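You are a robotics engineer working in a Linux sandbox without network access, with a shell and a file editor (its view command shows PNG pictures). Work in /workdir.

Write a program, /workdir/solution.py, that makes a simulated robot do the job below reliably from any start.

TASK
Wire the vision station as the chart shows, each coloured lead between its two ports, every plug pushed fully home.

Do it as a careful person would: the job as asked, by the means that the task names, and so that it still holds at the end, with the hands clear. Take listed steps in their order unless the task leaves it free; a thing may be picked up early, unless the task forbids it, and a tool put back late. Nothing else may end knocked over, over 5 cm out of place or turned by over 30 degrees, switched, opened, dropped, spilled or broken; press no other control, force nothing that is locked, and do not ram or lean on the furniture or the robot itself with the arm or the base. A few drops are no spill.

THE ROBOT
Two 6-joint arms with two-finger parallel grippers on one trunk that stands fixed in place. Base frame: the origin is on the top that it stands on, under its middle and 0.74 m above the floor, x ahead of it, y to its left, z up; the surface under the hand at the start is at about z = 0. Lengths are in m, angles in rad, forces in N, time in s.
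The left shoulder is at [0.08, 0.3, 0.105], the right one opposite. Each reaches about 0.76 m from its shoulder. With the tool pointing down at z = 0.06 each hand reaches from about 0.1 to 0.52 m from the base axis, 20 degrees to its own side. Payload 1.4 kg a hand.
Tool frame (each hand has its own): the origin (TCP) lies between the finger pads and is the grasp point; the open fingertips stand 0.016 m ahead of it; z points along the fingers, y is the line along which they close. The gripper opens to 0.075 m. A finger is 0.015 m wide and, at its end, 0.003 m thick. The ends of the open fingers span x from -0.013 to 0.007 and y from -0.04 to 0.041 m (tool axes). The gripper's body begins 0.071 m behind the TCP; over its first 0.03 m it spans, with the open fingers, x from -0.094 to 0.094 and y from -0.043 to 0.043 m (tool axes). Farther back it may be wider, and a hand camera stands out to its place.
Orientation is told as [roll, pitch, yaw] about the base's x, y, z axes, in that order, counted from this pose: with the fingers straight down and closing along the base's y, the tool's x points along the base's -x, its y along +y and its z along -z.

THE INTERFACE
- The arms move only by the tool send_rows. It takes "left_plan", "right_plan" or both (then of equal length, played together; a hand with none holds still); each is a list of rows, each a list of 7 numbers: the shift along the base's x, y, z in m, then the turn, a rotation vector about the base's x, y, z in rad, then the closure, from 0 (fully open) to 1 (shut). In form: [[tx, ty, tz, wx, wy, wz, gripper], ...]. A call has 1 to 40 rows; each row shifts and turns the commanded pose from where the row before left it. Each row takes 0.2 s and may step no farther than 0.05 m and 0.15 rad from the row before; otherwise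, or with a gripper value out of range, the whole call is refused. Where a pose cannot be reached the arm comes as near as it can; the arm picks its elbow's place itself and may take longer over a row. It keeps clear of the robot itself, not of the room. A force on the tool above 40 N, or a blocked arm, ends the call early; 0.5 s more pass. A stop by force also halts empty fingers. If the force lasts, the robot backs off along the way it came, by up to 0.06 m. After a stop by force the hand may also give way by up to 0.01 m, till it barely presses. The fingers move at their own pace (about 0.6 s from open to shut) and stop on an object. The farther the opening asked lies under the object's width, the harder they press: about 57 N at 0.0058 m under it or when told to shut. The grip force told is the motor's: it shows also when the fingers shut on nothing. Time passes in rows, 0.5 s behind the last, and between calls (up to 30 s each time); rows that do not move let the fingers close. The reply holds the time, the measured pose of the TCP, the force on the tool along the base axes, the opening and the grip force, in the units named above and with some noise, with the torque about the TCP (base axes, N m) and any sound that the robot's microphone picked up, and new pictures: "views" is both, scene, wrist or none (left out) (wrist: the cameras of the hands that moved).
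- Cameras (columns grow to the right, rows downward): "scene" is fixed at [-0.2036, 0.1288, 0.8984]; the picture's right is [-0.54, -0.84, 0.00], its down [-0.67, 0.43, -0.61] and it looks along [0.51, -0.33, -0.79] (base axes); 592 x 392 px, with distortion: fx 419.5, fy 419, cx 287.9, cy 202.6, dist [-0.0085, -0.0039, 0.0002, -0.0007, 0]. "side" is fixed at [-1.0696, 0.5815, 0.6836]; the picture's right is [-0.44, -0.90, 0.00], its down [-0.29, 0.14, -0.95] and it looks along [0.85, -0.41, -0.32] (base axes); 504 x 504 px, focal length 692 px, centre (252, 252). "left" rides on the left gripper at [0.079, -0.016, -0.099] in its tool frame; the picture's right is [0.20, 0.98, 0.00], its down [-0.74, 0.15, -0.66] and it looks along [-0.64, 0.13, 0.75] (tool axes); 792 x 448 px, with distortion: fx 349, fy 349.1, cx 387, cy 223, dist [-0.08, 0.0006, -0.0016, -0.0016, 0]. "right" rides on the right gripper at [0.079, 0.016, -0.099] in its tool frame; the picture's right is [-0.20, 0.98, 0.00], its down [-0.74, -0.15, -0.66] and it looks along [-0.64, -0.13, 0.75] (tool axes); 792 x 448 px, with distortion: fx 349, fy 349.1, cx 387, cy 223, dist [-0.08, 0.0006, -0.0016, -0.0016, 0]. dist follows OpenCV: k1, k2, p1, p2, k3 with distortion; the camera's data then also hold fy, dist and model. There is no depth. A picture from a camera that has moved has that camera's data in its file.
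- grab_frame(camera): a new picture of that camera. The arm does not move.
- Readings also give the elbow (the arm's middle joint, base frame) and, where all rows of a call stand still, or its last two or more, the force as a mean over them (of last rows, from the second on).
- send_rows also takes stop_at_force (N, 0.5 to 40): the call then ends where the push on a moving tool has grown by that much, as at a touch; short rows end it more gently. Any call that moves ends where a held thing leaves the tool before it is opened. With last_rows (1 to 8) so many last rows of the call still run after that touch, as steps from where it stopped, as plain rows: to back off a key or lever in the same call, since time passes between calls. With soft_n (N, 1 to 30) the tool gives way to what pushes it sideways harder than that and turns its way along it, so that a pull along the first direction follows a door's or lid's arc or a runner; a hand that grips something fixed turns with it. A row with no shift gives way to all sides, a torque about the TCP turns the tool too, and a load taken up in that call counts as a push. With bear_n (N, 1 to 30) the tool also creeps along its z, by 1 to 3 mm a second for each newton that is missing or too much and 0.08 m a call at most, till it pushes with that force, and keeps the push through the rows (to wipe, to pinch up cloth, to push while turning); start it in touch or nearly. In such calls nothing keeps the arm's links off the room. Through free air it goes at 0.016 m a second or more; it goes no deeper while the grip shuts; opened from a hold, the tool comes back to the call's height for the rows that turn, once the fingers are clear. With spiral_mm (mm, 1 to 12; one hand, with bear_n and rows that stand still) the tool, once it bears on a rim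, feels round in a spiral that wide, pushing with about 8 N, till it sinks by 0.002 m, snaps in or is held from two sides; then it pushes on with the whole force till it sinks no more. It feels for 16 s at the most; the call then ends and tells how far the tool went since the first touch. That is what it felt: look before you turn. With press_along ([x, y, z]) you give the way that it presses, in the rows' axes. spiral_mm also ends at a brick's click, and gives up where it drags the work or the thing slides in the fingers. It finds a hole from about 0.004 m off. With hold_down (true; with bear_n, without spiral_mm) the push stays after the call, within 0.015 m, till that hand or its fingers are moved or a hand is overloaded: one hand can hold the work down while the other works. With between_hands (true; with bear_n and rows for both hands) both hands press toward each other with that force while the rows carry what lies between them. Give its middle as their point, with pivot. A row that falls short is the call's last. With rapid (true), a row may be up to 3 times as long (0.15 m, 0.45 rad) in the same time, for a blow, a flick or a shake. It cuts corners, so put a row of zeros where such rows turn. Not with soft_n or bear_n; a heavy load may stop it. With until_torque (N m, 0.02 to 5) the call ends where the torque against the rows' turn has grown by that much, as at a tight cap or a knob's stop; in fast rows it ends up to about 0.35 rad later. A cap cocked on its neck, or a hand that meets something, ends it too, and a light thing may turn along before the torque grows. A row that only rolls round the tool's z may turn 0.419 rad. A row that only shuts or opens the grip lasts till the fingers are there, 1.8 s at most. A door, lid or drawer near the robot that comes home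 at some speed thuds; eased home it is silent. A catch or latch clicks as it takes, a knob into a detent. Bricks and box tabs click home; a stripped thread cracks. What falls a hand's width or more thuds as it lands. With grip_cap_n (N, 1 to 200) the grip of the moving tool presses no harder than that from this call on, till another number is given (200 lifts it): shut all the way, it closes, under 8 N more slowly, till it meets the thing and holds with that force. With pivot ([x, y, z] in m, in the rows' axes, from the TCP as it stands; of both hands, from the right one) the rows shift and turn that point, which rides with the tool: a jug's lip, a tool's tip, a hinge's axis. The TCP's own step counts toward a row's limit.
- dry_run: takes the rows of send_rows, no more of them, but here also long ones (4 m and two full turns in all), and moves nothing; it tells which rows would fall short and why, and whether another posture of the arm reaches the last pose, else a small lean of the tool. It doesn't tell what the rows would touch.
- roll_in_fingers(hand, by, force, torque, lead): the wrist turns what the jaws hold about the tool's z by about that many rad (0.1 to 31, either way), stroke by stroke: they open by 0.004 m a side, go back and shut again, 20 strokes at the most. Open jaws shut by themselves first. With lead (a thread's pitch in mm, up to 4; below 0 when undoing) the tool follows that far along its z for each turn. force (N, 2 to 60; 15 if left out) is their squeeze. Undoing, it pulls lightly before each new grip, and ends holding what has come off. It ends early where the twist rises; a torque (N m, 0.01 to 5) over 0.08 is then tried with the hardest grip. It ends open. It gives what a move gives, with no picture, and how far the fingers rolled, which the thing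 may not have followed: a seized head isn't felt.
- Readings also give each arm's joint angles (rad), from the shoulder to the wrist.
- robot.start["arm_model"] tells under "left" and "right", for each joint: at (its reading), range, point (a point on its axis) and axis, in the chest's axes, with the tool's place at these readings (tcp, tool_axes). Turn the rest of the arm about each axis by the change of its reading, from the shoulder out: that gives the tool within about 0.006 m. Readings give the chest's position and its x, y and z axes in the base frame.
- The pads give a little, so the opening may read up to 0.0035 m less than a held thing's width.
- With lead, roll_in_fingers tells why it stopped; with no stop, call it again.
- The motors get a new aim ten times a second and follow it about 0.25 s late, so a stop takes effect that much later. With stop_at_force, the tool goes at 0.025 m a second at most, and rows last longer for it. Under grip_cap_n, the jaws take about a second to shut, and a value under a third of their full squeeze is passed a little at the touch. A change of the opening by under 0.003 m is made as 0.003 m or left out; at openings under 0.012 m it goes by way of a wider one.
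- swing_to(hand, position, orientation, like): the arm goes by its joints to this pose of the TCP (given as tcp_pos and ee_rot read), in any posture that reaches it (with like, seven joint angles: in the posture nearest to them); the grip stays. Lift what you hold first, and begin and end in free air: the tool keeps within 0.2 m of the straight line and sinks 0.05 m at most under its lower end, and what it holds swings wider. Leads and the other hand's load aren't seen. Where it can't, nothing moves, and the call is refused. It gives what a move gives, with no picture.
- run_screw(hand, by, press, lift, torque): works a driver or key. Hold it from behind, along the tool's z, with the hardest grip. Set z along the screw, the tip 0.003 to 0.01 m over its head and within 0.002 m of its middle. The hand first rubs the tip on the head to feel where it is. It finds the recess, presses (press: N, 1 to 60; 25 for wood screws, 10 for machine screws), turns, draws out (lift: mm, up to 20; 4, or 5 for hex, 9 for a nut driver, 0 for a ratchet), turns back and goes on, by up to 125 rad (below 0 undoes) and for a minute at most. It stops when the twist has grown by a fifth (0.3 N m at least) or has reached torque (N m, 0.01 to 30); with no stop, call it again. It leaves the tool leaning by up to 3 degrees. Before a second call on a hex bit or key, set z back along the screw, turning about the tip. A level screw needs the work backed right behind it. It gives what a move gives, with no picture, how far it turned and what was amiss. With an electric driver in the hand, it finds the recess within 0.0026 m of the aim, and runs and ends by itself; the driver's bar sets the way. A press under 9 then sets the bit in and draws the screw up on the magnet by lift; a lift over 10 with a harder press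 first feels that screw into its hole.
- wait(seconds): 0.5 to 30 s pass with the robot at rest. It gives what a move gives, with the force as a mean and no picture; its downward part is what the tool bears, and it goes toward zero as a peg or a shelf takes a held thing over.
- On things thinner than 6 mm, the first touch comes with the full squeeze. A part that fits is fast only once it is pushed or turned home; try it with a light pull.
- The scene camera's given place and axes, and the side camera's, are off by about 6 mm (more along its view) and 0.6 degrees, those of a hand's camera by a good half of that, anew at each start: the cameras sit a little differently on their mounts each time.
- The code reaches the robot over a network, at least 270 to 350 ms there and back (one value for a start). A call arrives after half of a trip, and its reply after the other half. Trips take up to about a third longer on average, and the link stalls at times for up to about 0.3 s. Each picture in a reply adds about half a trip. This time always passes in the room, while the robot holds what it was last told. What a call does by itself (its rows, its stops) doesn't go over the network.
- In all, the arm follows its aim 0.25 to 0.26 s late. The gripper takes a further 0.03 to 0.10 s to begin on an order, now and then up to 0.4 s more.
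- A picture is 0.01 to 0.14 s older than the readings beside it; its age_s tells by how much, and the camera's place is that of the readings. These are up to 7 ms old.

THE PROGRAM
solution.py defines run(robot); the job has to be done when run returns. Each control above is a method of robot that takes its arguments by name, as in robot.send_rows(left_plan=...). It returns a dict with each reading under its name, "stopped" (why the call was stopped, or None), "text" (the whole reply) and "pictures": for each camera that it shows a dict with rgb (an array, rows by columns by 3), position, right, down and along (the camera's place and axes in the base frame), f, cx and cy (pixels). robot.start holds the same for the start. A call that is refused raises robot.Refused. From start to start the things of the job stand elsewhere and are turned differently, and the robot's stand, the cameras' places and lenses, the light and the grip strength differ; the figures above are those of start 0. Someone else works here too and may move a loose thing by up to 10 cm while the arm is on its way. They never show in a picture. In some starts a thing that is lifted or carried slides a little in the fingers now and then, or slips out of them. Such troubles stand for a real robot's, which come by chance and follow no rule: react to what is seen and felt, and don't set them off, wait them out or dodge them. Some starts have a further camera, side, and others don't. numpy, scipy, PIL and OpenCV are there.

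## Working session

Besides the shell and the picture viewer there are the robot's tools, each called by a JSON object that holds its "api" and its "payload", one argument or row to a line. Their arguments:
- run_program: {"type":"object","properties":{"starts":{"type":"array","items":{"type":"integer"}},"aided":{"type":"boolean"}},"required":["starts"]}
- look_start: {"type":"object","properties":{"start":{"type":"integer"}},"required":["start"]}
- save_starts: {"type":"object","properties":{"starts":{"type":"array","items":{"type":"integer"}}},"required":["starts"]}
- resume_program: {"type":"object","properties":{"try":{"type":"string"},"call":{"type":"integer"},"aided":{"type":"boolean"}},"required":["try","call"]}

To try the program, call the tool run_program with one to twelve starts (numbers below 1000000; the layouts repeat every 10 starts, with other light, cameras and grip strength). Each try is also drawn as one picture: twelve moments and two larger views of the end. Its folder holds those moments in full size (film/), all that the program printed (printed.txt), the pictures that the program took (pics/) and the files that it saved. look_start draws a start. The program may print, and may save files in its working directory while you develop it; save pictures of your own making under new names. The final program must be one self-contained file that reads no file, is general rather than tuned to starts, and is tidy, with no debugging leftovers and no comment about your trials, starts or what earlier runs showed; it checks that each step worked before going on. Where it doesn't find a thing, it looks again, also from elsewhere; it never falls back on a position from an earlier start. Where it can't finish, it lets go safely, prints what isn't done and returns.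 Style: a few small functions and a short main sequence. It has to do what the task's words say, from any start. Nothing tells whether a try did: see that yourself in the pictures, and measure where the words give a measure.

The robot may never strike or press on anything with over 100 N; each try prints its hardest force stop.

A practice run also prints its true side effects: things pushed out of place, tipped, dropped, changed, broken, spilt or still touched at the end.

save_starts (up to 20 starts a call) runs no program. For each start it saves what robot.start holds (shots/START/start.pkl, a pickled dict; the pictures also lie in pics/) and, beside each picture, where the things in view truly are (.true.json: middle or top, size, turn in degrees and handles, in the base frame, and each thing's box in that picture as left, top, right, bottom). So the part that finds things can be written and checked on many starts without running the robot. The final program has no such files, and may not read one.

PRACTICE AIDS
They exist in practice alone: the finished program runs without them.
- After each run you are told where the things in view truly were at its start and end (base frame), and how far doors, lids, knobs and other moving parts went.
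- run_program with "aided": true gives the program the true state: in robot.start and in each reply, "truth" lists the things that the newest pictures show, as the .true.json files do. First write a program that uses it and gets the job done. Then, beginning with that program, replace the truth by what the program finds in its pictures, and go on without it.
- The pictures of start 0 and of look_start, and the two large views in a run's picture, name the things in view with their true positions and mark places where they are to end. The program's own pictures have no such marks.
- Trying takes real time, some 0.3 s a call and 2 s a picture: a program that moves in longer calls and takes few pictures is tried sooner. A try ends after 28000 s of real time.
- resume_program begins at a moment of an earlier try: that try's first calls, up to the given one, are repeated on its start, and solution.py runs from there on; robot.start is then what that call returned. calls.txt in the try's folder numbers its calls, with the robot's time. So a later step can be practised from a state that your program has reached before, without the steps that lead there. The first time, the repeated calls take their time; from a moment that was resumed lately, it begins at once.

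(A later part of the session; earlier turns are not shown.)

```bash
cd /workdir && sed -n 420,860p core.py
```

```text
        else:
            misses = np.linalg.norm(view.project(self.on_front(spots, self.x)) - pixels, axis=1)
            self.P, self.seen = P, int(np.sum(misses < 1))
        view.T = self.camera(self.x)

    def mark_residual(self, view, spots, pixels, noise):
        return lambda x: (view.project(self.on_front(spots, x), self.camera(x)) - pixels).ravel() / noise

    def find_marks(self, view, reach):
        spots, pixels, n = [], [], int(reach / TEXEL)
        for spot, template in self.marks:
            ny, nx = np.array(template.shape) // 2
            grid = self.front_pixels(view, spot, nx + n, ny + n)
            fineness = np.ptp(grid[:, nx + n], axis=0).max() / len(grid)
            if fineness < 0.2 or not view.holds(grid[n:-n, n:-n]).all():
                continue
            if fineness < 0.6:
                template = cv2.GaussianBlur(template, (0, 0), 0.45 / fineness)
            offset, score = best_match(sample(view.grey, grid), template)
            if score > 0.85:
                spots.append(spot)
                pixels.append(view.project(self.on_front(spot + np.r_[offset * TEXEL, 0], self.x)))
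        return np.array(spots), np.array(pixels)

    def sees_mouth(self, view, port):
        return any(tuple(spot) == (PORTS[port][0], 0, 0) for spot in self.find_marks(view, 0.003)[0])

    def find_fingers(self, view):
        """Places the camera on the hand by the tips of the open fingers."""
        pixels, scores = zip(*map(find_fingertip, [view] * 2, TIP_PIXELS, TIP_SHAPES))
        if min(scores) < 0.9:
            return False
        self.x, self.P = robust_fit(
            lambda x: (view.project(FINGERTIPS, self.mount(x)) - pixels).ravel() / 0.6, self.x, self.P)
        view.T = self.camera(self.x)
        return True

    def find_station(self, view):
        found = find_port_row(view)
        if found is None:
            return False
        before = self.x.copy(), self.P
        self.x[:3], xs, pixels = found
        spots = np.c_[xs, np.zeros((len(xs), 2))]
        self.x, self.P = robust_fit(self.mark_residual(view, spots, pixels, 2.0), self.x, self.P)
        self.marks = [(np.array([x, 0, 0]), spot_template(*MOUTHS[kind], kind == "round"))
                      for x, kind in PORTS.values()]
        self.marks.append((np.r_[LED, 0], spot_template(0.005, 0.005, True)))
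        view.T = self.camera(self.x)
        self.match(view)
        if self.seen < 6:
            (self.x, self.P), self.marks = before, []
        return self.seen >= 6

    def learn_print(self, view, spots):
        """Keeps patches of the labels as marks, for when plugs hide the ports."""
        for spot in spots:
            grid = self.front_pixels(view, np.r_[spot, 1], 20, 15)
            if view.holds(grid).all() and (grid[..., 1] < 175 - 0.17 * (grid[..., 0] - 288)).all():
                self.marks.append((np.r_[spot, 1], sample(view.grey, grid)))


# ---------------------------------------------------------------- plugs
# Plug frame: origin in the middle of the body's front face, x along the nose, z up.

def plug_corners():
    """The chamfered body's 24 corners, then two rings of 16 for the boot."""
    half, ring = np.array([0.0299, 0.0173, 0.016]) / 2, np.arange(16) * np.pi / 8
    body = [np.multiply(signs, half - 0.003 * (1 - axis)) - (half[0], 0, 0)
            for signs in itertools.product((-1, 1), repeat=3) for axis in np.eye(3)]
    return np.vstack([body] + [np.c_[np.full(16, x), r * np.cos(ring), r * np.sin(ring)]
                               for x, r in ((-0.0299, 0.0054), (-0.042, 0.0034))])


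PLUG = plug_corners()
MIDDLE = np.array([-0.015, 0, 0])
# How far a plug's shift and turn may differ from the guess: on the bench, in the fingers, in a port.
LYING = (0.01, 0.01, 0.002, 0.1, 0.08, 0.3)
HELD = (0.003, 0.001, 0.003, 0.012, 0.14, 0.012)
SEATED = (0.004, 0.0005, 0.0005, 0.1, 0.015, 0.01)


def colour_map(view, colour):
    middle, spread = HUES[colour]
    return (np.clip((spread - np.abs((view.hue - middle + 180) % 360 - 180)) / 4 + 0.5, 0, 1)
            * np.clip((view.saturation - 0.25) / 0.2, 0, 1))


def plug_outline(view, T):
    """Points of the plug on its outline in the picture, and the outward normals there."""
    pixels = view.project(apply(T, PLUG)).astype(np.float32)
    hulls = [cv2.convexHull(pixels[a:b], returnPoints=False).ravel() + a for a, b in ((0, 24), (24, 56))]
    points, normals = [], []
    for hull, other in zip(hulls, hulls[::-1]):
        for i, j in zip(hull, np.roll(hull, -1)):
            edge = pixels[j] - pixels[i]
            length = np.linalg.norm(edge)
            n = min(int(length / 1.5 + 0.5), 40) * (min(i, j) < 40)
            for t in (np.arange(n) + 0.5) / max(n, 1):
                if cv2.pointPolygonTest(pixels[other], tuple(map(float, pixels[i] + t * edge)), True) < -1.5:
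                    points.append(PLUG[i] + t * (PLUG[j] - PLUG[i]))
                    normals.append((edge[1] / length, -edge[0] / length))
    return np.reshape(points, (-1, 3)), np.reshape(normals, (-1, 2))


def find_edges(view, colours, pixels, normals, reach):
    """Where the colour ends along each normal, to a fraction of a pixel."""
    along = np.arange(-reach - 3, reach + 3.1, 0.5)
    sums = sample(colours, pixels[:, None] + along[:, None] * normals[:, None]).cumsum(1)
    drop, along = (2 * sums[:, 6:-6] - sums[:, :-12] - sums[:, 12:]) / 6, along[6:-6] + 0.25
    best = (drop - 0.02 * np.abs(along)).argmax(1)
    edges = pixels + along[best, None] * normals
    across = np.arange(-2.5, 2.6, 0.5)
    for _ in range(3):
        rgb = sample(view.rgb, edges[:, None] + across[:, None] * normals[:, None])
        rgb -= 0.8 * rgb.mean(2, keepdims=True)
        rgb -= rgb[:, -2:].mean(1, keepdims=True)
        inner = rgb[:, :2].mean(1, keepdims=True)
        share = np.clip((rgb * inner).sum(2) / ((inner ** 2).sum(2) + 1), 0, 1)
        edges += (share.sum(1, keepdims=True) - len(across) / 2) / 2 * normals
    return edges, (drop[np.arange(len(best)), best] > 0.5) & view.holds(edges)


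def fit_plug(view, colours, guess, spread, reaches=(8, 5, 3, 2), start=None, held=False):
    """Plug pose that fits its outline, and the share of the outline that agrees."""
    def placed(x):
        return guess @ pose(MIDDLE + x[:3], x[3:]) @ pose(-MIDDLE)

    def misses(x):
        return ((view.project(apply(placed(x), points[found])) - edges[found]) * normals[found]).sum(1)

    x = np.zeros(6) if start is None else np.array(start, float)
    for reach in reaches:
        points, normals = plug_outline(view, placed(x))
        if held:
            clear = (np.abs(points[:, 1]) < 0.006) | (points[:, 0] < -0.0265)
            points, normals = points[clear], normals[clear]
        if len(points) < 12:
            return guess, 0.0
        edges, found = find_edges(view, colours, view.project(apply(placed(x), points)), normals, reach)
        if found.sum() < 10:
            return guess, 0.0
        x, _ = robust_fit(lambda x: misses(x) / 0.4, np.zeros(6), np.diag(np.square(spread)), 2, x)
    return placed(x), np.sum(np.abs(misses(x)) < 0.8) / len(points)


def best_fit(fits):
    return max(fits, key=lambda fit: fit[1])


def distinct(fits, apart):
    """The best fit of each place."""
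    kept = []
    for T, quality in sorted(fits, key=lambda fit: -fit[1]):
        if all(distance(T, other) > apart for other, _ in kept):
            kept.append((T, quality))
    return kept


def silhouette(view, T, corner=(0, 0), shape=None):
    mask = np.zeros(view.grey.shape if shape is None else shape, np.uint8)
    pixels = ((view.project(apply(T, PLUG)) - corner) * 16).astype(np.int32)
    for part in (pixels[:24], pixels[24:]):
        cv2.fillConvexPoly(mask, cv2.convexHull(part), 1, shift=4)
    return mask


def overlap(view, colours, T, middle, size):
    """How well the plug at this pose covers the colour in a window of the picture."""
    corner = np.maximum(np.subtract(middle, size), 0).astype(int)
    window = colours[corner[1]:corner[1] + 2 * size, corner[0]:corner[0] + 2 * size]
    mask = silhouette(view, T, corner, window.shape)
    return (mask * window).sum() / (np.maximum(mask, window).sum() + 1)


def lying_plugs(view, colours):
    """Pose and quality of the plugs that the colour map shows on the bench."""
    thickness = cv2.distanceTransform((colours > 0.5).astype(np.uint8), cv2.DIST_L2, 5)
    thickness = cv2.GaussianBlur(thickness, (0, 0), 2)
    rows, columns = np.nonzero((thickness == cv2.dilate(thickness, np.ones((15, 15)))) & (thickness > 2.5))
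    plugs = []
    for pixel in zip(columns, rows):
        (place,), (depth,) = view.on_level(pixel, 0.008)
        scale = view.K[0, 0] / depth
        if not 0.004 < thickness[pixel[::-1]] / scale < 0.016:
            continue
        guesses = [pose(place, (0, 0, yaw)) @ pose(-MIDDLE) for yaw in np.arange(24) * np.pi / 12]
        guesses.sort(key=lambda T: -overlap(view, colours, T, pixel, int(0.035 * scale)))
        guesses = [guesses[0], next(T for T in guesses if T[:3, 0] @ guesses[0][:3, 0] < -0.5)]
        plugs.append(best_fit(fit_plug(view, colours, T, LYING) for T in guesses))
    return [(levelled(T), quality) for T, quality in distinct(plugs, 0.02) if quality > 0.55]


def levelled(plug):
    """The plug's pose without the roll and pitch that the fit gave it."""
    x, y, z = apply(plug, MIDDLE)
    return pose((x, y, np.clip(z, 0.006, 0.016)), (0, 0, np.arctan2(plug[1, 0], plug[0, 0]))) @ pose(-MIDDLE)


def squared(held):
    """A plug's pose in the tool frame as the flat pads make it: in the middle and parallel to them."""
    x, _, z = apply(held, MIDDLE)
    pitch = np.arctan2(-held[2, 0], held[0, 0])
    return pose((x, 0, z), (0, pitch, 0)) @ pose(-MIDDLE, (np.pi * (held[1, 1] < 0), 0, 0))


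def cable_points(view, colours):
    """Points along the middle of the cable that the colour map shows on the bench."""
    thickness = cv2.distanceTransform((colours > 0.5).astype(np.uint8), cv2.DIST_L2, 5)
    rows, columns = np.nonzero((thickness >= 1.9) & (thickness > cv2.dilate(thickness, np.ones((3, 3))) - 0.5))
    if not len(rows):
        return np.zeros((0, 3))
    points, depth = view.on_level(np.c_[columns, rows], 0.003)
    return points[thickness[rows, columns] * depth / view.K[0, 0] < 0.005]


# ---------------------------------------------------------------- the hand

class Hand:
    """Moves the true tool, as the tracker knows it, clear of the room."""

    def __init__(self, robot):
        self.arm = Arm(robot)
        self.eye = Tracker(self.arm)
        self.seated, self.tried, self.held = set(), [], None
        self.lying, self.loose = {colour: [] for colour in CHART}, np.zeros((0, 3))
        self.rolls, self.assured = dict.fromkeys(PORTS, 0.0), dict.fromkeys(PORTS, 0)

    def open_ports(self, colour):
        return [port for port in CHART[colour] if port not in self.seated]

    def plugs_except(self, colour):
        """Points of the other leads' loose plugs, as they were last seen."""
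        return np.reshape([apply(T, [(-0.008, 0, 0), (-0.024, 0, 0)]) for other in CHART if other != colour
                           for T, _ in self.lying[other]], (-1, 3))

    def before_station(self, x, y, z, tilt, yaw=0.0):
        return self.eye.station() @ hand_pose((x, y, z), np.pi / 2 + yaw, tilt)

    def socket(self, port, gap=0.0):
        """Pose of a plug that stands this far out of the port."""
        return (self.eye.station() @ pose((PORTS[port][0], -gap, PORT_Z), (0, 0, np.pi / 2))
                @ pose(turn=(self.rolls[port], 0, 0)))

    def boxes(self):
        return BOXES + [(PORTS[port][0] - 0.009, PORTS[port][0] + 0.009, -0.05, 0, 0.05)
                        for port in self.seated]

    def clearance(self, T, width, held=None):
        """Least distance from the room of the hand at pose T, and of the plug that it holds."""
        finger = FINGER + (0, width / 2, 0, 0)
        balls = np.vstack([GRIPPER, finger, finger * (1, -1, 1, 1)])
        if held is not None:
            balls = np.vstack([balls, np.c_[apply(held, [(0.006, 0, 0), (-0.01, 0, 0)]), (0.006, 0.01)]])
        points = apply(T, balls[:, :3])[:, None]
        x, y, z = np.moveaxis(apply(inv(self.eye.station()), points), -1, 0)
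        x0, x1, y0, y1, top = np.transpose(self.boxes())
        beside = np.hypot(x - np.clip(x, x0, x1), y - np.clip(y, y0, y1))
        posts = np.vstack([POSTS] + [(x, y, 0.012, 0.016) for x, y, _ in self.loose])
        around = np.maximum(np.linalg.norm(points[..., :2] - posts[:, :2], axis=2) - posts[:, 2], 0)
        gaps = np.hypot(np.hstack([beside, around]), np.maximum(z - np.r_[top, posts[:, 3]], 0))
        return (gaps - balls[:, 3:]).min()

    def posture(self, T):
        """True joint angles for the pose; None where it is out of reach."""
        q, miss = self.arm.ik(T, self.arm.q0)
        return q if miss < 0.001 else None

    def room_at(self, T, width):
        room = self.clearance(T, width)
        return room if room < 0 or self.posture(T) is not None else -1

    def as_read(self, q):
        return q - self.eye.joint_error(q - self.eye.x[9:15])

    def line(self, start, end, pace):
        """Joint angles from start to end that keep the TCP on a straight line."""
        a, b = self.arm.fk(start)[:3, 3], self.arm.fk(end)[:3, 3]
        n = 1 + int(max(np.linalg.norm(b - a), np.abs(end - start).max() / 5) / pace)
        path = []
        for t in np.arange(1, n + 1) / n:
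            T = self.arm.fk(start + t * (end - start))
            T[:3, 3] = a + t * (b - a)
            path.append(self.arm.ik(T, start + t * (end - start))[0])
        return path

    def move(self, target, pace=0.01, free=True):
        """Goes straight to a pose that is near, or known to have a clear way."""
        q = self.arm.q + self.eye.joint_error(self.arm.q)
        path = self.line(q, self.arm.ik(target, q)[0], pace)
        self.arm.follow([self.as_read(q) for q in path], free)

    def settle(self, target):
        for _ in range(3):
            self.move(target, 0.006)
            if distance(self.eye.tool(), target) < 0.0025:
                break

    def detours(self, goal):
        """Ways to the goal: straight, or drawn back from the station and lifted."""
        yield [goal]
        station = self.eye.station()
        for lift, back in ((0.08, 0.2), (0.08, -0.06), (0.08, -0.09), (0.13, 0.2), (0.13, -0.08), (0.17, -0.1)):
            ends = [inv(station) @ T for T in (self.eye.tool(), goal)]
            for T in ends:
                T[1:3, 3] = min(T[1, 3], back), max(T[2, 3], lift)
            first, second = (station @ T for T in ends)
            middle = self.before_station(np.clip(np.mean(ends, 0)[0, 3], -0.15, 0.2), -0.08, lift, 0.4)
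            yield from ([first, goal], [second, goal], [first, second, goal], [first, middle, goal], [middle, goal])

    def routes(self, goal):
        """Joint angles of the ways to the goal that are clear of the room."""
        width = max(self.arm.width, 0.075 * (1 - self.arm.grip))
        needed = min(0.006, *(self.clearance(T, width, self.held) - 0.002 for T in (self.eye.tool(), goal)))
        for way in self.detours(goal) if self.room_at(goal, width) > 0 else ():
            postures = [self.arm.q + self.eye.joint_error(self.arm.q), *map(self.posture, way)]
            if any(q is None for q in postures):
                continue
            path = [q for ends in zip(postures, postures[1:]) for q in self.line(*ends, 0.025)]
            if all(self.clearance(self.arm.fk(q), width, self.held) > needed for q in path):
                yield [self.as_read(q) for q in path]

    def go(self, goal, onward=None):
        """Goes to the pose by a clear way; False where there is none, or none onward from there."""
        beyond = [] if onward is None else [self.as_read(self.arm.ik(onward, self.arm.q0)[0])]
        for path in itertools.islice(self.routes(goal), 3):
            if self.arm.can_follow(path + beyond):
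                self.arm.follow(path)
                return True
        return False

    def bench(self, view):
        """Mask of the picture without the station and the room around the bench."""
        rows, columns = np.mgrid[:view.grey.shape[0]:4, :view.grey.shape[1]:4]
        ends = view.on_level(np.c_[columns.ravel(), rows.ravel()], 0.0)[0]
        shown = (np.linalg.norm(ends[:, :2] - POSTS[3, :2], axis=1) < 0.7) & (ends[:, 0] > -0.15) & (ends[:, 1] > -0.7)
        origin, ends = (apply(inv(self.eye.station()), p) for p in (view.T[:3, 3], ends))
        for x0, x1, y0, y1, top in self.boxes():
            bottom = 0.032 if y0 < 0 else -0.01
            near, far = np.sort((np.array([[[x0, y0, bottom]], [[x1, y1, top]]]) - origin) / (ends - origin), axis=0)
            shown &= near.max(1) > np.minimum(far.min(1), 1)
        shown = cv2.erode(shown.reshape(rows.shape).astype(np.uint8), np.ones((2, 2)))
        return cv2.resize(shown, view.grey.shape[::-1], interpolation=cv2.INTER_NEAREST)

    def colours(self, view, colour):
        """Colour map without the amber sensor, whose hue lies just under that of the yellow lead."""
        corners = [(PORTS["SENSOR"][0] + x, 0, z) for x in (-0.034, 0.034) for z in (0, 0.08)]
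        front = np.zeros(view.grey.shape, np.uint8)
        pixels = view.project(apply(self.eye.station(), corners)).astype(np.int32)
        cv2.fillConvexPoly(front, cv2.convexHull(pixels), 1)
        amber = view.hue[(front > 0) & (view.saturation > 0.4) & (np.abs(view.hue - 43) < 17)]
        if colour != "yellow" or len(amber) < 2000:
            return colour_map(view, colour)
        above = np.clip((view.hue - np.percentile(amber, 35) - 3) / 2 + 0.5, 0, 1)
        return colour_map(view, colour) * np.where(front, above, 1)


# ---------------------------------------------------------------- finding

def survey(hand):
    """Finds the station, and learns its print and the arm's errors from several sides."""
    eye = hand.eye
    fingers = False
    for place, yaw, tilt in (((0.28, -0.32, 0.14), 0.0, 0.1), ((0.26, -0.22, 0.22), 0.8, 0.65),
                             ((0.22, -0.18, 0.22), 0.8, 0.65), ((0.30, -0.25, 0.22), 0.8, 0.65)):
        hand.move(hand_pose(place, yaw, tilt), 0.025)
        view = eye.look()
        fingers = fingers or eye.find_fingers(view)
        if fingers and (eye.marks or tilt > 0.5 and eye.find_station(view)):
            break
    else:
        raise Trouble("the station was not found")
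    for x, y, z, tilt, yaw in ((0.12, -0.14, 0.15, 0.35, -0.4), (-0.08, -0.1, 0.15, 0.3, 0.4)):
        hand.move(hand.before_station(x, y, z, tilt, yaw), 0.025)
        eye.look()
    for x in (-0.17, 0.0, 0.17):
        hand.move(hand.before_station(x, -0.07, 0.15, 0.85), 0.025)
        eye.learn_print(eye.look(), [s for s in PRINT_SPOTS if abs(s[0] - x * 1.15) < 0.098])
    return True


# Where the hand stands to search the bench (x, y, z, tilt, yaw), by the x that it then looks at.
LOOKOUTS = [(-0.42, (-0.3, -0.04, 0.13, 0.3, 0.3)), (-0.26, (-0.18, -0.09, 0.14, 0.1, 0.4)),
            (-0.09, (-0.08, -0.13, 0.13, -0.1, 0.0)), (0.1, (0.1, -0.14, 0.13, -0.1, 0.0)),
            (0.3, (0.24, -0.13, 0.12, 0.2, -0.5)), (0.44, (0.3, -0.1, 0.13, 0.5, -0.6)),
            (-0.6, (-0.08, -0.13, 0.13, 0.0, 1.3)), (0.6, (0.1, -0.2, 0.13, 0.0, -1.3))]


def scan(hand, colour):
    """Notes the loose plugs that a new picture shows; returns points of this lead's cable."""
    view = hand.eye.look()
    bench = hand.bench(view)
    for other in filter(hand.open_ports, CHART):
        new = [(T, quality - distance(T, view.T) / 2) for T, quality in lying_plugs(view, bench * colour_map(view, other))]
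        hand.lying[other] = distinct(hand.lying[other] + new, 0.035)[:len(hand.open_ports(other))]
    return cable_points(view, bench * colour_map(view, colour))


def search(hand, colour):
    """Looks over the bench, past shut and open fingers, till it has the lead's loose plugs."""
    ports, cable = hand.open_ports(colour), np.zeros((0, 3))
    expected = 1.3 * np.mean([PORTS[port][0] for port in ports])
    hand.lying = {other: [(T, trust - 1) for T, trust in hand.lying[other] if other != colour] for other in CHART}
    hand.arm.set_width(SHUT)
    for _, lookout in sorted(LOOKOUTS, key=lambda entry: abs(entry[0] - expected)):
        if sum(trust > 0.5 for _, trust in hand.lying[colour]) < len(ports) and hand.go(hand.before_station(*lookout)):
            for width in (0.075, SHUT):
                cable = np.vstack([cable, scan(hand, colour)])
                hand.arm.set_width(width, rows=3)
    hand.loose = hand.plugs_except(colour)
    return [T for T, _ in hand.lying[colour]], cable


def find_again(hand, colour, plug):
    """The pose of a lying plug, as seen from just above it."""
    view = hand.eye.look()
    colours = hand.bench(view) * colour_map(view, colour)
    guesses = [plug] + [T for T, _ in lying_plugs(view, colours)
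                        if distance(T, plug) < 0.02 and T[:3, 0] @ plug[:3, 0] > 0.93]
    T, quality = best_fit(fit_plug(view, colours, guess, LYING) for guess in guesses)
    return levelled(T) if quality > 0.45 else None


def onto_cable(hand, colour, T):
    """The tool pose shifted onto the cable, as that is seen from just above it."""
    view = hand.eye.look()
    cable = cable_points(view, hand.bench(view) * colour_map(view, colour))
    gaps = np.linalg.norm(cable[:, :2] - T[:2, 3], axis=1)
    if gaps.min(initial=1) > 0.03:
        return T
    return pose(np.r_[cable[gaps < gaps.min() + 0.003, :2].mean(0) - T[:2, 3], 0]) @ T


def see_held(hand, colour):
    """Measures how the plug sits in the fingers."""
    view = hand.eye.look()
    if hand.arm.width < 0.012:
        raise Trouble("the plug slipped out")
    tool, colours = hand.eye.tool(), hand.colours(view, colour)
    guess = tool @ squared(hand.held)
    T, quality = fit_plug(view, colours, guess, HELD, held=True)
```

```bash
cd /workdir && sed -n 860,1270p core.py
```

```text
    T, quality = fit_plug(view, colours, guess, HELD, held=True)
    if quality < 0.75:
        starts = [(dx, 0, dz, 0, turn, 0) for dx in (-0.004, 0.004) for dz in (-0.004, 0.004) for turn in (-0.25, 0.25)]
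        slid = best_fit(fit_plug(view, colours, guess, HELD, start=start, held=True) for start in starts)
        T, quality = slid if slid[1] > 0.85 else (T, quality)
    if quality > 0.62:
        hand.held = inv(tool) @ T
    return quality > 0.62


def gap_at(hand, colour, port):
    """How far the plug is seen to stand out of its port: inf where that is empty, None if neither shows."""
    hand.arm.set_width(0.05)
    gaps = []
    for aside, yaw in ((0, 0), (-0.04, -0.8), (0.04, 0.8)):
        if hand.go(hand.before_station(PORTS[port][0] + aside, -0.055, 0.11, 0.35, yaw)):
            view = hand.eye.look()
            colours = hand.colours(view, colour)
            T, quality = best_fit(fit_plug(view, colours, hand.socket(port, gap), SEATED) for gap in (0, 0.006))
            if quality > 0.6:
                gaps.append(-(inv(hand.socket(port)) @ T)[0, 3])
            elif hand.eye.sees_mouth(view, port):
                return np.inf
    return np.mean(gaps) if gaps else None


# ---------------------------------------------------------------- handling

SHUT, NARROW, OPENING = 0.002, 0.026, 0.032
HOVER, STANDOFF = 0.055, 0.005
TILT, TURNS = 0.65, (0, 0.3, -0.3, 0.45, -0.45)


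def grasp(tilt, back=0.022, turn=0.0):
    """Tool pose in the plug's frame; without a turn the hand leans back over the cable."""
    return hand_pose((-back, 0, 0.01), turn, tilt)


def room_to_pick(hand, T):
    return min(hand.room_at(T, OPENING), hand.room_at(raised(T, HOVER), OPENING))


def room_to_insert(hand, port, hold):
    gaps = 0, NOSES[PORTS[port][1]] + STANDOFF
    return min(hand.room_at(hand.socket(port, gap) @ hold, 0.022) for gap in gaps)


def grips_for(hand, port):
    """Cost, tilt and place of the grasps with which a plug can be pushed into the port."""
    for tilt, back in itertools.product(np.arange(0.35, 0.81, 0.05), (0.022, 0.026)):
        room = room_to_insert(hand, port, grasp(tilt, back))
        if room > 0.0015:
            yield 0.1 * abs(tilt - TILT) + 3 * back + 15 * max(0.007 - room, 0), tilt, back


def choose_roll(hand, port):
    """Rolls the seat of a round plug where the hand has more room so."""
    costs = {}
    for hand.rolls[port] in (0, 0.25, -0.25):
        costs[hand.rolls[port]] = min(grips_for(hand, port), default=[1])[0] + 0.05 * abs(hand.rolls[port])
    hand.rolls[port] = min(costs, key=costs.get)


def tries_at(hand, T):
    return sum(distance(T, other) < 0.025 for other in hand.tried)


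def part_cables(hand, target, width=OPENING):
    """Lowers the shut fingers to just over the target and opens them, which pushes hanging cables aside."""
    hand.settle(raised(target, 0.022))
    hand.arm.set_width(width, rows=3)


def close_on(hand, target, thinnest=0.013, thickest=0.0185):
    hand.move(raised(target, 0.01), 0.005)
    hand.move(target, 0.004, free=False)
    if hand.eye.tool()[2, 3] > target[2, 3] + 0.011:
        raise Trouble("something is in the way")
    hand.arm.set_width(0, rows=5)
    if not thinnest < hand.arm.width < thickest:
        raise Trouble("the fingers did not close on it")


def release(hand, width=OPENING):
    hand.arm.set_width(width, rows=3)
    hand.held = None
    hand.move(raised(hand.eye.tool(), HOVER))


def draw_back(hand):
    """Draws a plug that was just taken from under a cable which its nose may hook."""
    T = hand.eye.tool()
    drawn = raised(pose(-0.028 * (T @ hand.held)[:3, 0]) @ T, 0.014)
    if room_to_pick(hand, drawn) > 0.006:
        with contextlib.suppress(Trouble):
            hand.move(drawn, free=False)


def pick(hand, colour, plug, hold):
    """From above the plug: finds it again, takes it and lifts it."""
    hand.tried.append(plug @ hold)
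    plug = find_again(hand, colour, plug)
    if plug is None:
        raise Trouble("the plug is no longer where it was")
    part_cables(hand, plug @ hold)
    closer = find_again(hand, colour, plug)
    hand.tried[-1] = target = (plug if closer is None else closer) @ hold
    close_on(hand, target)
    hand.held = squared(inv(hold))
    hand.lying[colour] = []
    if tries_at(hand, target) == 2:
        draw_back(hand)
    hand.move(raised(hand.eye.tool(), target[2, 3] + HOVER - hand.eye.tool()[2, 3]))


def lay_down(hand, T):
    if hand.go(raised(T, HOVER)):
        hand.move(raised(T, 0.002), free=False)
    release(hand)


def plug_place(hand, port):
    """Where the held plug stands, seen from its seat: inward, sideways, up."""
    return (inv(hand.socket(port)) @ hand.eye.tool() @ hand.held)[:3, 3]


def aim(hand, colour, port):
    """Brings the nose up against the port's mouth."""
    nose = NOSES[PORTS[port][1]]
    for gap in (STANDOFF, 0.004, 0.003):
        if hand.room_at(hand.socket(port) @ inv(hand.held), 0.022) < -0.001:
            raise Trouble("the plug has slid in the fingers")
        hand.move(hand.socket(port, nose + gap) @ inv(hand.held), 0.005)
        see_held(hand, colour)
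        if gap < STANDOFF and np.hypot(*plug_place(hand, port)[1:]) < 0.001:
            break
    hand.move(hand.socket(port, nose - 0.003) @ inv(hand.held), 0.003, free=False)


def bear(hand, port, force):
    """Leans on the held plug with a force (inward, sideways, up); False if the arm calls a stop."""
    target = hand.socket(port, -plug_place(hand, port)[0] - 0.0005 * min(force[0], 4))
    q = hand.as_read(hand.arm.ik(target @ inv(hand.held), hand.arm.q)[0])
    with contextlib.suppress(Trouble):
        hand.arm.lean(q, apply(target, (0.008, 0, 0)), target[:3, :3] @ force)
        return True
    return False


def push(hand, colour, port):
    """Steers the nose off the rim under a light touch, then pushes ever harder till the plug is home."""
    force, hand.arm.heard = np.array([2.0, 0, 0]), ""
    for _ in range(26):
        last = "snap" in hand.arm.heard or force[0] > 27 or hand.arm.force > 31
        if not bear(hand, port, force) or last:
            break
        see_held(hand, colour)
        depth, *miss = plug_place(hand, port)
        off = np.hypot(*np.divide(miss, (0.001, 0.0006)))
        entered = depth > 0.0025 - NOSES[PORTS[port][1]]
        if off < (5 if entered else 2.5 if np.hypot(*force[1:]) > 4 else 1):
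            force = force * (1, 0.5, 0.5) + (3, 0, 0)
        elif off < 8:
            force = np.r_[min(force[0] + 1, 4), force[1:] - 0.7 * np.divide(miss, np.hypot(*miss))]
        else:
            break
    bear(hand, port, np.zeros(3))
    see_held(hand, colour)
    depth, *miss = plug_place(hand, port)
    return np.hypot(*miss) < 0.003 and depth > (-0.004 if last else -0.002)


def insert(hand, colour, port):
    """Carries the held plug to its port, pushes it home and lets go."""
    seen = see_held(hand, colour)
    stage = hand.socket(port, 0.03) @ pose((0, 0, 0.03))
    for aside in (0, -0.05, 0.05):
        if hand.go(stage @ pose((0, aside, 0)) @ inv(hand.held)) and see_held(hand, colour):
            seen = True
            break
    if not seen:
        raise Trouble("the plug cannot be made out in the fingers")
    if distance(hand.eye.tool() @ hand.held, stage) > 0.02 and not hand.go(stage @ inv(hand.held)):
        raise Trouble("there is no way to the port")
    for _ in range(3):
        aim(hand, colour, port)
        if push(hand, colour, port):
            hand.seated.add(port)
            hand.assured[port] = int("snap" in hand.arm.heard)
            hand.tried.clear()
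            return release(hand, NARROW)
    hand.move(hand.socket(port, NOSES[PORTS[port][1]] + STANDOFF) @ inv(hand.held))
    raise Trouble("the plug does not go in")


def press_again(hand, colour, port, gap):
    """Takes hold of a plug that stands out of its port and pushes it home."""
    hand.arm.set_width(SHUT)
    for _, tilt, back in sorted(grips_for(hand, port), key=lambda grip: grip[0] - 0.15 * grip[1])[:4]:
        T = hand.socket(port, gap) @ grasp(tilt, back)
        if hand.go(raised(T, HOVER), T):
            hand.tried.clear()
            hand.eye.look()
            part_cables(hand, T, NARROW)
            hand.eye.look()
            close_on(hand, hand.socket(port, gap) @ grasp(tilt, back))
            hand.held = inv(grasp(tilt, back))
            see_held(hand, colour)
            push(hand, colour, port)
            return release(hand, NARROW)


# ---------------------------------------------------------------- the job

def port_for(plug, cable, ports):
    """Of the open ports, the one that leaves the lead untwisted."""
    cable_on_left = len(cable) and apply(inv(plug), cable)[:, 1].mean() > 0
    return ports[-1 if cable_on_left else 0]


def bunches_up(hand, plug, port, ports):
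    """Whether the way to the port runs far toward the lead's other loose plug."""
    to_the_left = (inv(plug) @ hand.socket(port))[1, 3]
    return len(ports) == 2 and (to_the_left if port == ports[1] else -to_the_left) > 0.08


def under_loop(hand, colour, points):
    """Whether any of the points lies where this lead hangs once it is plugged in."""
    x, y, _ = apply(inv(hand.eye.station()), points).T
    left, right = (PORTS[port][0] for port in CHART[colour])
    return np.any((left - 0.03 < x) & (x < right + 0.03) & (y > -0.16))


def hindrance(hand, colour, port):
    """How much filling this port would bar the way to the other leads' loose plugs, from 0 to 3."""
    others = hand.plugs_except(colour)
    x, y, _ = apply(inv(hand.eye.station()), others).T
    if np.any((np.abs(x - PORTS[port][0]) < 0.042) & (y > -0.07)):
        return 3
    return 3 - len(hand.open_ports(colour)) if under_loop(hand, colour, others) else 0


def connect(hand, colour, ends):
    """Plugs in one end, if any lies so that it can be taken straight to its port."""
    options = []
    for plug, port in ends:
        x, y, _ = apply(inv(hand.eye.station()), plug[:3, 3])
        for (cost, tilt, back), turn in itertools.product(grips_for(hand, port), TURNS):
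            hold = grasp(tilt, back, turn)
            room, tries = room_to_pick(hand, plug @ hold), tries_at(hand, plug @ hold)
            cost += 15 * max(0.006 - room, 0) + 0.5 * turn ** 2 + 0.1 * tries + abs(x) / 2 - min(y, 0)
            if room > 0.0015 and tries < 2:
                options.append((cost, plug, port, hold))
    for _, plug, port, hold in sorted(options, key=lambda option: option[0])[:10]:
        if hand.go(raised(plug @ hold, HOVER), plug @ hold):
            pick(hand, colour, plug, hold)
            insert(hand, colour, port)
            return True
    return False


def rests(hand, colour, plug, port):
    """Places before the lead's ports, best first, from which the plug can be taken straight to its port."""
    _, tilt, back = min(grips_for(hand, port), default=(0, TILT, 0.022))
    places = [hand.eye.station() @ pose((x, y, 0.009), (0, 0, np.pi / 2 + yaw))
              for x in np.linspace(*(PORTS[end][0] for end in CHART[colour]), 5)
              for y in (-0.04, -0.08, -0.12) for yaw in np.linspace(-1.5, 1.5, 7)]
    return sorted((T for T in places if distance(T, plug) > 0.04 and room_to_pick(hand, T @ grasp(tilt, back)) > 0.006),
                  key=lambda T: distance(T, plug) - 0.05 * T[:3, 0] @ (plug + hand.socket(port))[:3, 0]
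                  + 0.15 * sum(under_loop(hand, other, T[:3, 3]) for other in CHART if not hand.open_ports(other)))


def bring_plug(hand, colour, ends):
    """Moves a plug that lies awkwardly to a better place, with any grasp."""
    grasps = [grasp(tilt, 0.01 if turn > 3 else 0.022, turn)
              for turn in (*TURNS, np.pi) for tilt in (0.3, 0.6, 0.1, 0.9, -0.2)]
    for plug, port in ends:
        holds = [hold for hold in grasps if tries_at(hand, plug @ hold) < 3 and room_to_pick(hand, plug @ hold) > 0.003]
        places = rests(hand, colour, plug, port) if holds else []
        for hold in holds[:8]:
            square = inv(squared(inv(hold)))
            rest = next((T @ square for T in places if room_to_pick(hand, T @ square) > 0.006), None)
            if rest is not None and hand.go(raised(plug @ hold, HOVER), plug @ hold):
                pick(hand, colour, plug, hold)
                lay_down(hand, rest)
                return True
    return False


def tow_strokes(hand, colour, plugs, cable):
    """Tool poses that grip the cable and draw it a little toward the open bench before its ports."""
    outer = max((PORTS[port][0] for port in CHART[colour]), key=abs)
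    goal = apply(hand.eye.station(), (0.8 * outer, -0.2, 0.003))
    fixed = [hand.socket(port) for port in CHART[colour] if port in hand.seated]
    for point in sorted(cable[::12], key=lambda point: np.linalg.norm(point - goal)):
        around = cable[np.linalg.norm(cable - point, axis=1) < 0.012]
        if len(around) < 8 or any(distance(T @ pose(MIDDLE), pose(point)) < 0.045 for T in plugs):
            continue
        along = np.linalg.svd(around - around.mean(0))[2][0]
        stroke = pose(0.08 * (goal - point) / (np.linalg.norm(goal - point) + 1e-6))
        for turn, tilt in itertools.product(np.add.outer((0, 0.6, -0.6), (0, np.pi)).ravel(), (0.3, 0.6)):
            start = hand_pose((*around.mean(0)[:2], 0.013), np.arctan2(along[1], along[0]) + turn, tilt)
            slack = all(distance(stroke @ start, T) < max(0.15, distance(start, T) + 0.03) for T in fixed)
            if slack and not tries_at(hand, start) and all(room_to_pick(hand, T) > 0.006 for T in (start, stroke @ start)):
                yield start, stroke @ start
                break


def tow(hand, colour, plugs, cable):
    """Draws a lead whose plugs cannot be taken out into the open by its cable."""
    for start, end in itertools.islice(tow_strokes(hand, colour, plugs, cable), 12):
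        if hand.go(raised(start, HOVER), raised(end, 0.012)):
            hand.tried.append(start)
            hand.lying[colour] = []
            start = onto_cable(hand, colour, start)
            part_cables(hand, start)
            start = onto_cable(hand, colour, start)
            close_on(hand, start, 0.001, 0.008)
            for T in (start, end):
                hand.move(raised(T, 0.012))
            release(hand)
            return True
    return False


def advance(hand, colour, allowed):
    """Does the next thing for this lead that hinders the others no more than allowed; tells if there was any."""
    ports = hand.open_ports(colour)
    if all(hindrance(hand, colour, port) > allowed for port in ports):
        return False
    plugs, cable = search(hand, colour)
    ends = [(plug, port_for(plug, cable, ports)) for plug in plugs]
    leading = [(plug, port) for plug, port in ends if not bunches_up(hand, plug, port, ports)]
    ready = [(plug, port) for plug, port in leading if hindrance(hand, colour, port) <= allowed]
    if connect(hand, colour, ready) or bring_plug(hand, colour, ready):
        return True
    return len(ready) == len(leading) and (
        tow(hand, colour, plugs, cable) or connect(hand, colour, ends) or bring_plug(hand, colour, ends))


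def check(hand, colour, port):
    """Tells whether the port's plug is seen to be home, and presses one that may not be.

    The gap that passes for an error of the camera grows with a snap that was heard and with each press.
    """
    gap = gap_at(hand, colour, port)
    if gap is None:
        return port in hand.seated
    hand.seated.discard(port)
    home = gap < min(0.0006 * hand.assured[port], 0.0015)
    if gap < NOSES[PORTS[port][1]]:
        if not home:
            hand.assured[port] += 1
            attempt(press_again, hand, colour, port, gap)
        hand.seated.add(port)
    return home


def attempt(step, hand, *arguments):
    """Runs a step; where that fails, lays a held plug back, frees the hand and returns None."""
    failures = Trouble, hand.arm.robot.Refused
    try:
        return step(hand, *arguments)
    except failures as trouble:
        print(f"{step.__name__} {' '.join(map(str, arguments[:1]))}: {trouble}")
    with contextlib.suppress(*failures):
        if hand.held is not None and hand.arm.width > 0.012 and hand.tried:
            hand.move(raised(hand.eye.tool(), 0.025))
            return lay_down(hand, hand.tried[-1])
    with contextlib.suppress(*failures):
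        release(hand, max(NARROW, hand.arm.width))


def wire(hand):
    """Takes the least hindering step again and again, till no lead has one left."""
    steps = dict.fromkeys(CHART, 0)
    while True:
        for allowed, colour in itertools.product(range(4), CHART):
            outcome = steps[colour] < 10 and attempt(advance, hand, colour, allowed)
            if outcome is None:
                for port in hand.open_ports(colour):
                    attempt(check, hand, colour, port)
            if outcome is not False:
                steps[colour] += 1
                break
        else:
            return


def park(hand):
    hand.arm.set_width(OPENING)
    hand.go(hand.before_station(0, -0.12, 0.15, 0.3))


def run(robot):
    hand = Hand(robot)
    undone = ends = sorted(((colour, port) for colour in CHART for port in CHART[colour]),
                           key=lambda end: PORTS[end[1]])
    if attempt(survey, hand):
        for _, port in ends:
            if PORTS[port][1] == "round":
                choose_roll(hand, port)
        for _ in range(4):
            if undone:
                wire(hand)
                undone = [end for end in ends if not attempt(check, hand, *end)]
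        attempt(park, hand)
    for colour, port in undone:
        print(f"Not done: the {colour} lead is not home in {port}.")
    if not undone:
        print("All four leads are plugged in.")
```

```bash
cd /workdir && cat solution.py; echo ------; cat tmp/stub.py; echo ------; cat exp6.py; echo ------; cat exp7.py; echo -----; cat summ.sh; ls runs | tail -20; cat tmp/tips.py
```

```text
import sys
sys.path.insert(0,'/workdir')
import rec, exp7
def run(robot):
    r=rec.Rec(robot)
    try: exp7.run(r)
    finally: r.save()
------
import sys
sys.path.insert(0,'/workdir')
import rec, exp6
def run(robot):
    r=rec.Rec(robot)
    try: exp6.run(r)
    finally: r.save()
------
"""dev: core.run with logging"""
import core, functools, time, rec, pickle, shutil
from core import *
from an import six
def stp(hand,T):
    S=inv(hand.eye.station())@T; return '(%.0f %.0f %.0f y%.0f)'%(*(S[:3,3]*1e3),np.degrees(np.arctan2(S[1,0],S[0,0]))-90)
def tilt(hold): return round(float(np.arctan2(abs(hold[0,2]),-hold[2,2])),2)
def f1(v): return '('+' '.join('%.1f'%x for x in v)+')'
R=None; SN={}
LOG=[]
def P(*a): LOG.append('[%d] '%len(R.log)+' '.join(map(str,a)))
core.print=lambda *a:(P('!!',*a),FINAL.append(' '.join(map(str,a))))
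FINAL=[]
def wrap(obj,name,pre=None,post=None):
    f=getattr(obj,name,None)
    if f is None: return
    @functools.wraps(f)
    def g(*a,**k):
        if pre: pre(*a,**k)
        r=f(*a,**k)
        if post: post(r,*a,**k)
        return r
    setattr(obj,name,g)
def snap(h,*a,**k): SN[len(R.log)]=rec.freeze(h)
wrap(core,'search',pre=snap)
wrap(core,'check',pre=snap)
wrap(core,'search',post=lambda r,h,c:P('search',c,h.open_ports(c),*[stp(h,T) for T in r[0]],len(r[1]),'others',len(h.loose)//2,'harm',[int(core.hindrance(h,c,p)) for p in h.open_ports(c)]))
wrap(core,'pick',pre=lambda h,c,p,hold:P(' pick',stp(h,p),'tilt',tilt(hold),'back %.0f turn %.1f'%(-hold[0,3]*1e3,np.arctan2(-hold[0,1],hold[1,1]))))
wrap(core,'insert',pre=lambda h,c,port:(snap(h),P(' insert',port,'width',h.arm.width)))
wrap(core,'choose_roll',post=lambda r,h,port:h.rolls[port] and P('roll',port,h.rolls[port]))
wrap(core,'gap_at',post=lambda r,h,c,port:P('gap',port,r if r is None else round(r*1e3,1)))
wrap(core,'close_on',pre=lambda h,T,*a:a and P('  cable grip',stp(h,T@DOWN)))
wrap(core,'lay_down',pre=lambda h,T:P('  lay down',stp(h,T@DOWN)))
ST=dict(port=None,force=None,n=0,max=0,steer=0)
def last_force(h,port):
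    for n,k,r in R.log[::-1]:
        if r and 'right_wrist_force' in r: return np.array(r['right_wrist_force'])@h.socket(port)[:3,:3]
def postheld(r,h,*a):
    if ST['port'] and ST['force'] is not None:
        F=last_force(h,ST['port']); ST['max']=max(ST['max'],-F[0]); ST['n']+=1; ST['steer']+=ST['force'][0]<4.5
        P('    . cmd',f1(ST['force']),'F',f1(F),'at',f1(six(inv(h.socket(ST['port']))@h.eye.tool()@h.held)),'' if r else 'UNSEEN',h.eye.seen,h.arm.heard)
    else: P('  . held',r,f1(six(grasp(TILT)@h.held)),'seen',h.eye.seen)
wrap(core,'see_held',post=postheld)
def prepush(h,c,port): ST.update(port=port,force=None,n=0,max=0,steer=0,aimed=plug_place(h,port)*1e3)
def postpush(r,h,c,port): ST['port']=None; P('  PUSH',port,r,'aimed',f1(ST['aimed']),'end',f1(plug_place(h,port)*1e3),'steps',ST['n'],'light',ST['steer'],'Fmax %.0f'%ST['max'],h.arm.heard)
wrap(core,'push',pre=prepush,post=postpush)
wrap(core,'bear',pre=lambda h,port,force:ST.update(force=force))
wrap(core,'onto_cable',post=lambda r,h,c,T:P('  onto cable',f1((r-T)[:2,3]*1e3)))
for n in ('bring_plug','tow','press_again','draw_back'): wrap(core,n,pre=lambda *a,n=n,**k:P(' >',n))
wrap(core,'attempt',post=lambda *a,**k:ST.update(port=None))
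wrap(core.Arm,'read',pre=lambda a,reply:R and reply.get('heard','snap')!='snap' and P('  HEARD',reply['heard']))
wrap(core.Hand,'go',post=lambda r,h,goal,*a:r or P('  no route',stp(h,goal@DOWN)))
wrap(core.Arm,'can_follow',post=lambda r,arm,*a:r or P('  . dry run refuses',R.log[-1][2]['text'][28:130]))
def run(robot,main=None):
    global R; R=robot; t=time.process_time(); live=isinstance(robot,rec.Rec); LOG.clear(); FINAL.clear()
    if live: shutil.copy('/workdir/core.py','core_used.py')
    try: (main or core.run)(robot)
    finally:
        if live: pickle.dump(SN,open('snaps.pkl','wb')); open('log.txt','w').write('\n'.join(LOG)+'\n')
    print(FINAL[-1:],'troubles',len(FINAL)-1,'cpu',round(time.process_time()-t))
------
"""dev: resume"""
import core, rec, pickle, exp6
from core import *
from exp6 import f1,P
def test(h,c,port):
    arm=h.arm
    for forces in ((2,8,14,17,20,23,26,29,32),(2,8,14,17,20,23,26,29)):
        out=[]
        for f in forces:
            if arm.force>34: break
            ok=core.bear(h,port,np.array([f,0,0.]))
            F=exp6.last_force(h,port); arm.robot.grab_frame(camera='right') if f>25 else 0
            if f>15: out.append('%g: %s d%.3f F%.0f,%.0f'%(f,'' if ok else 'STOP',distance(arm.fk(arm.command),arm.fk(arm.motors)),F[0],F[2]))
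            if not ok: break
        core.bear(h,port,np.zeros(3)); core.see_held(h,c)
        print(port,' | '.join(out),'depth %.1f'%(plug_place(h,port)[0]*1e3))
def main(robot):
    h=rec.thaw(pickle.load(open('/workdir/runs/031_start26/snaps.pkl','rb'))[548],robot)
    core.push=test
    for c,p in (('green','LAN'),('green','CAMERA'),('blue','USB'),('red','OUT 2'),('red','LIGHT'),('yellow','IN 1')):
        h.seated.discard(p); core.attempt(core.press_again,h,c,p,0.0005); h.seated.add(p)
        print('gap',core.gap_at(h,c,p))
def run(robot): exp6.run(robot,main)
-----
#!/bin/bash
# compact log of runs
for d in "$@"; do echo "== $d"; grep -v ' \. ' $d/log.txt | grep -v "insert .* width 0.01[56]" | sed "s/'//g" | awk '/\] gap /{g=g" "$3($4~/^[12]$/?$4" "$5:" "$4)";";next} g{print "   gaps:"g;g=""} {print}' | uniq | cut -c1-125; done
024_start9
025_start6
026_start9
027_start6
028_start6
029_start6
030_start10
030_start12
031_start21
031_start22
031_start23
031_start24
031_start25
031_start26
031_start27
031_start28
031_start29
031_start36
033_start26
034_start26
import sys,pickle,numpy as np,cv2,glob
sys.path.insert(0,'/workdir')
import rec,core
from core import *
tiles=[]
for d in sys.argv[1:]:
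    R=pickle.load(open(d+'/rec.pkl','rb')); out=[]
    for n,kw,r in R['log'][:8]:
        if n=='grab_frame':
            v=View(rec.fat(r)['pictures']['right'],np.eye(4))
            res=list(map(find_fingertip,[v]*2,TIP_PIXELS,TIP_SHAPES))
            out.append(' '.join('%.0f,%.0f:%.2f'%(*p,s) for p,s in res))
    print(d[5:],'f %.0f c %.0f %.0f'%(v.K[0,0],*v.K[:2,2]),v.rgb.shape[:2],' | '.join(out))
```

```bash
cd /workdir && cat tmp/rs.py | head -40; cat rec.py | head -90; cat runs/034_start26/printed.txt | cut -c1-250 | head -30
```

```text
import sys; sys.path.insert(0,'/workdir')
import pickle,rec,core,numpy as np
from an import six
def resume(d,call):
    R=rec.Replay(d); R.log=[None]*call
    return rec.thaw(pickle.load(open(d+'/snaps.pkl','rb'))[call],R)
def f1(v): return '('+' '.join('%.1f'%x for x in v)+')'
"""dev: record / replay robot calls"""
import pickle, numpy as np, cv2, os, sys
np.set_printoptions(precision=4,suppress=True,linewidth=200)
class Rec:
    def __init__(s,robot): s._r=robot; s.start=robot.start; s.Refused=robot.Refused; s.log=[]
    def __getattr__(s,n):
        def f(**kw):
            r=getattr(s._r,n)(**kw); s.log.append((n,kw,r)); return r
        return f
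    def save(s):
        def slim(r):
            r=dict(r); r['pictures']={c:{**p,'rgb':cv2.imencode('.png',p['rgb'])[1]} for c,p in (r.get('pictures') or {}).items()}; return r
        pickle.dump(dict(start=slim(s.start),log=[(n,k,slim(r)) for n,k,r in s.log]),open('rec.pkl','wb'))
class End(BaseException): pass
def fat(r):
    r=dict(r); r['pictures']={c:{**p,'rgb':cv2.imdecode(p['rgb'],1)} for c,p in r['pictures'].items()}; return r
class Replay:
    Refused=RuntimeError
    def __init__(s,d):
        L=pickle.load(open(d+'/rec.pkl','rb')); s.start=fat(L['start']); s.all=L['log']; s.log=[]
    def __getattr__(s,n):
        def f(**kw):
            k=len(s.log)
            if k>=len(s.all) or s.all[k][0]!=n: raise End((k,n))
            s.log.append((n,kw,None)); return fat(s.all[k][2])
        return f
def freeze(hand):
    robot=hand.arm.robot; hand.arm.robot=None; b=pickle.dumps(hand); hand.arm.robot=robot; return b
def thaw(b,robot):
    hand=pickle.loads(b); hand.arm.robot=robot; return hand
['gap -0.0005558611990916784'] troubles 17 cpu 9
```

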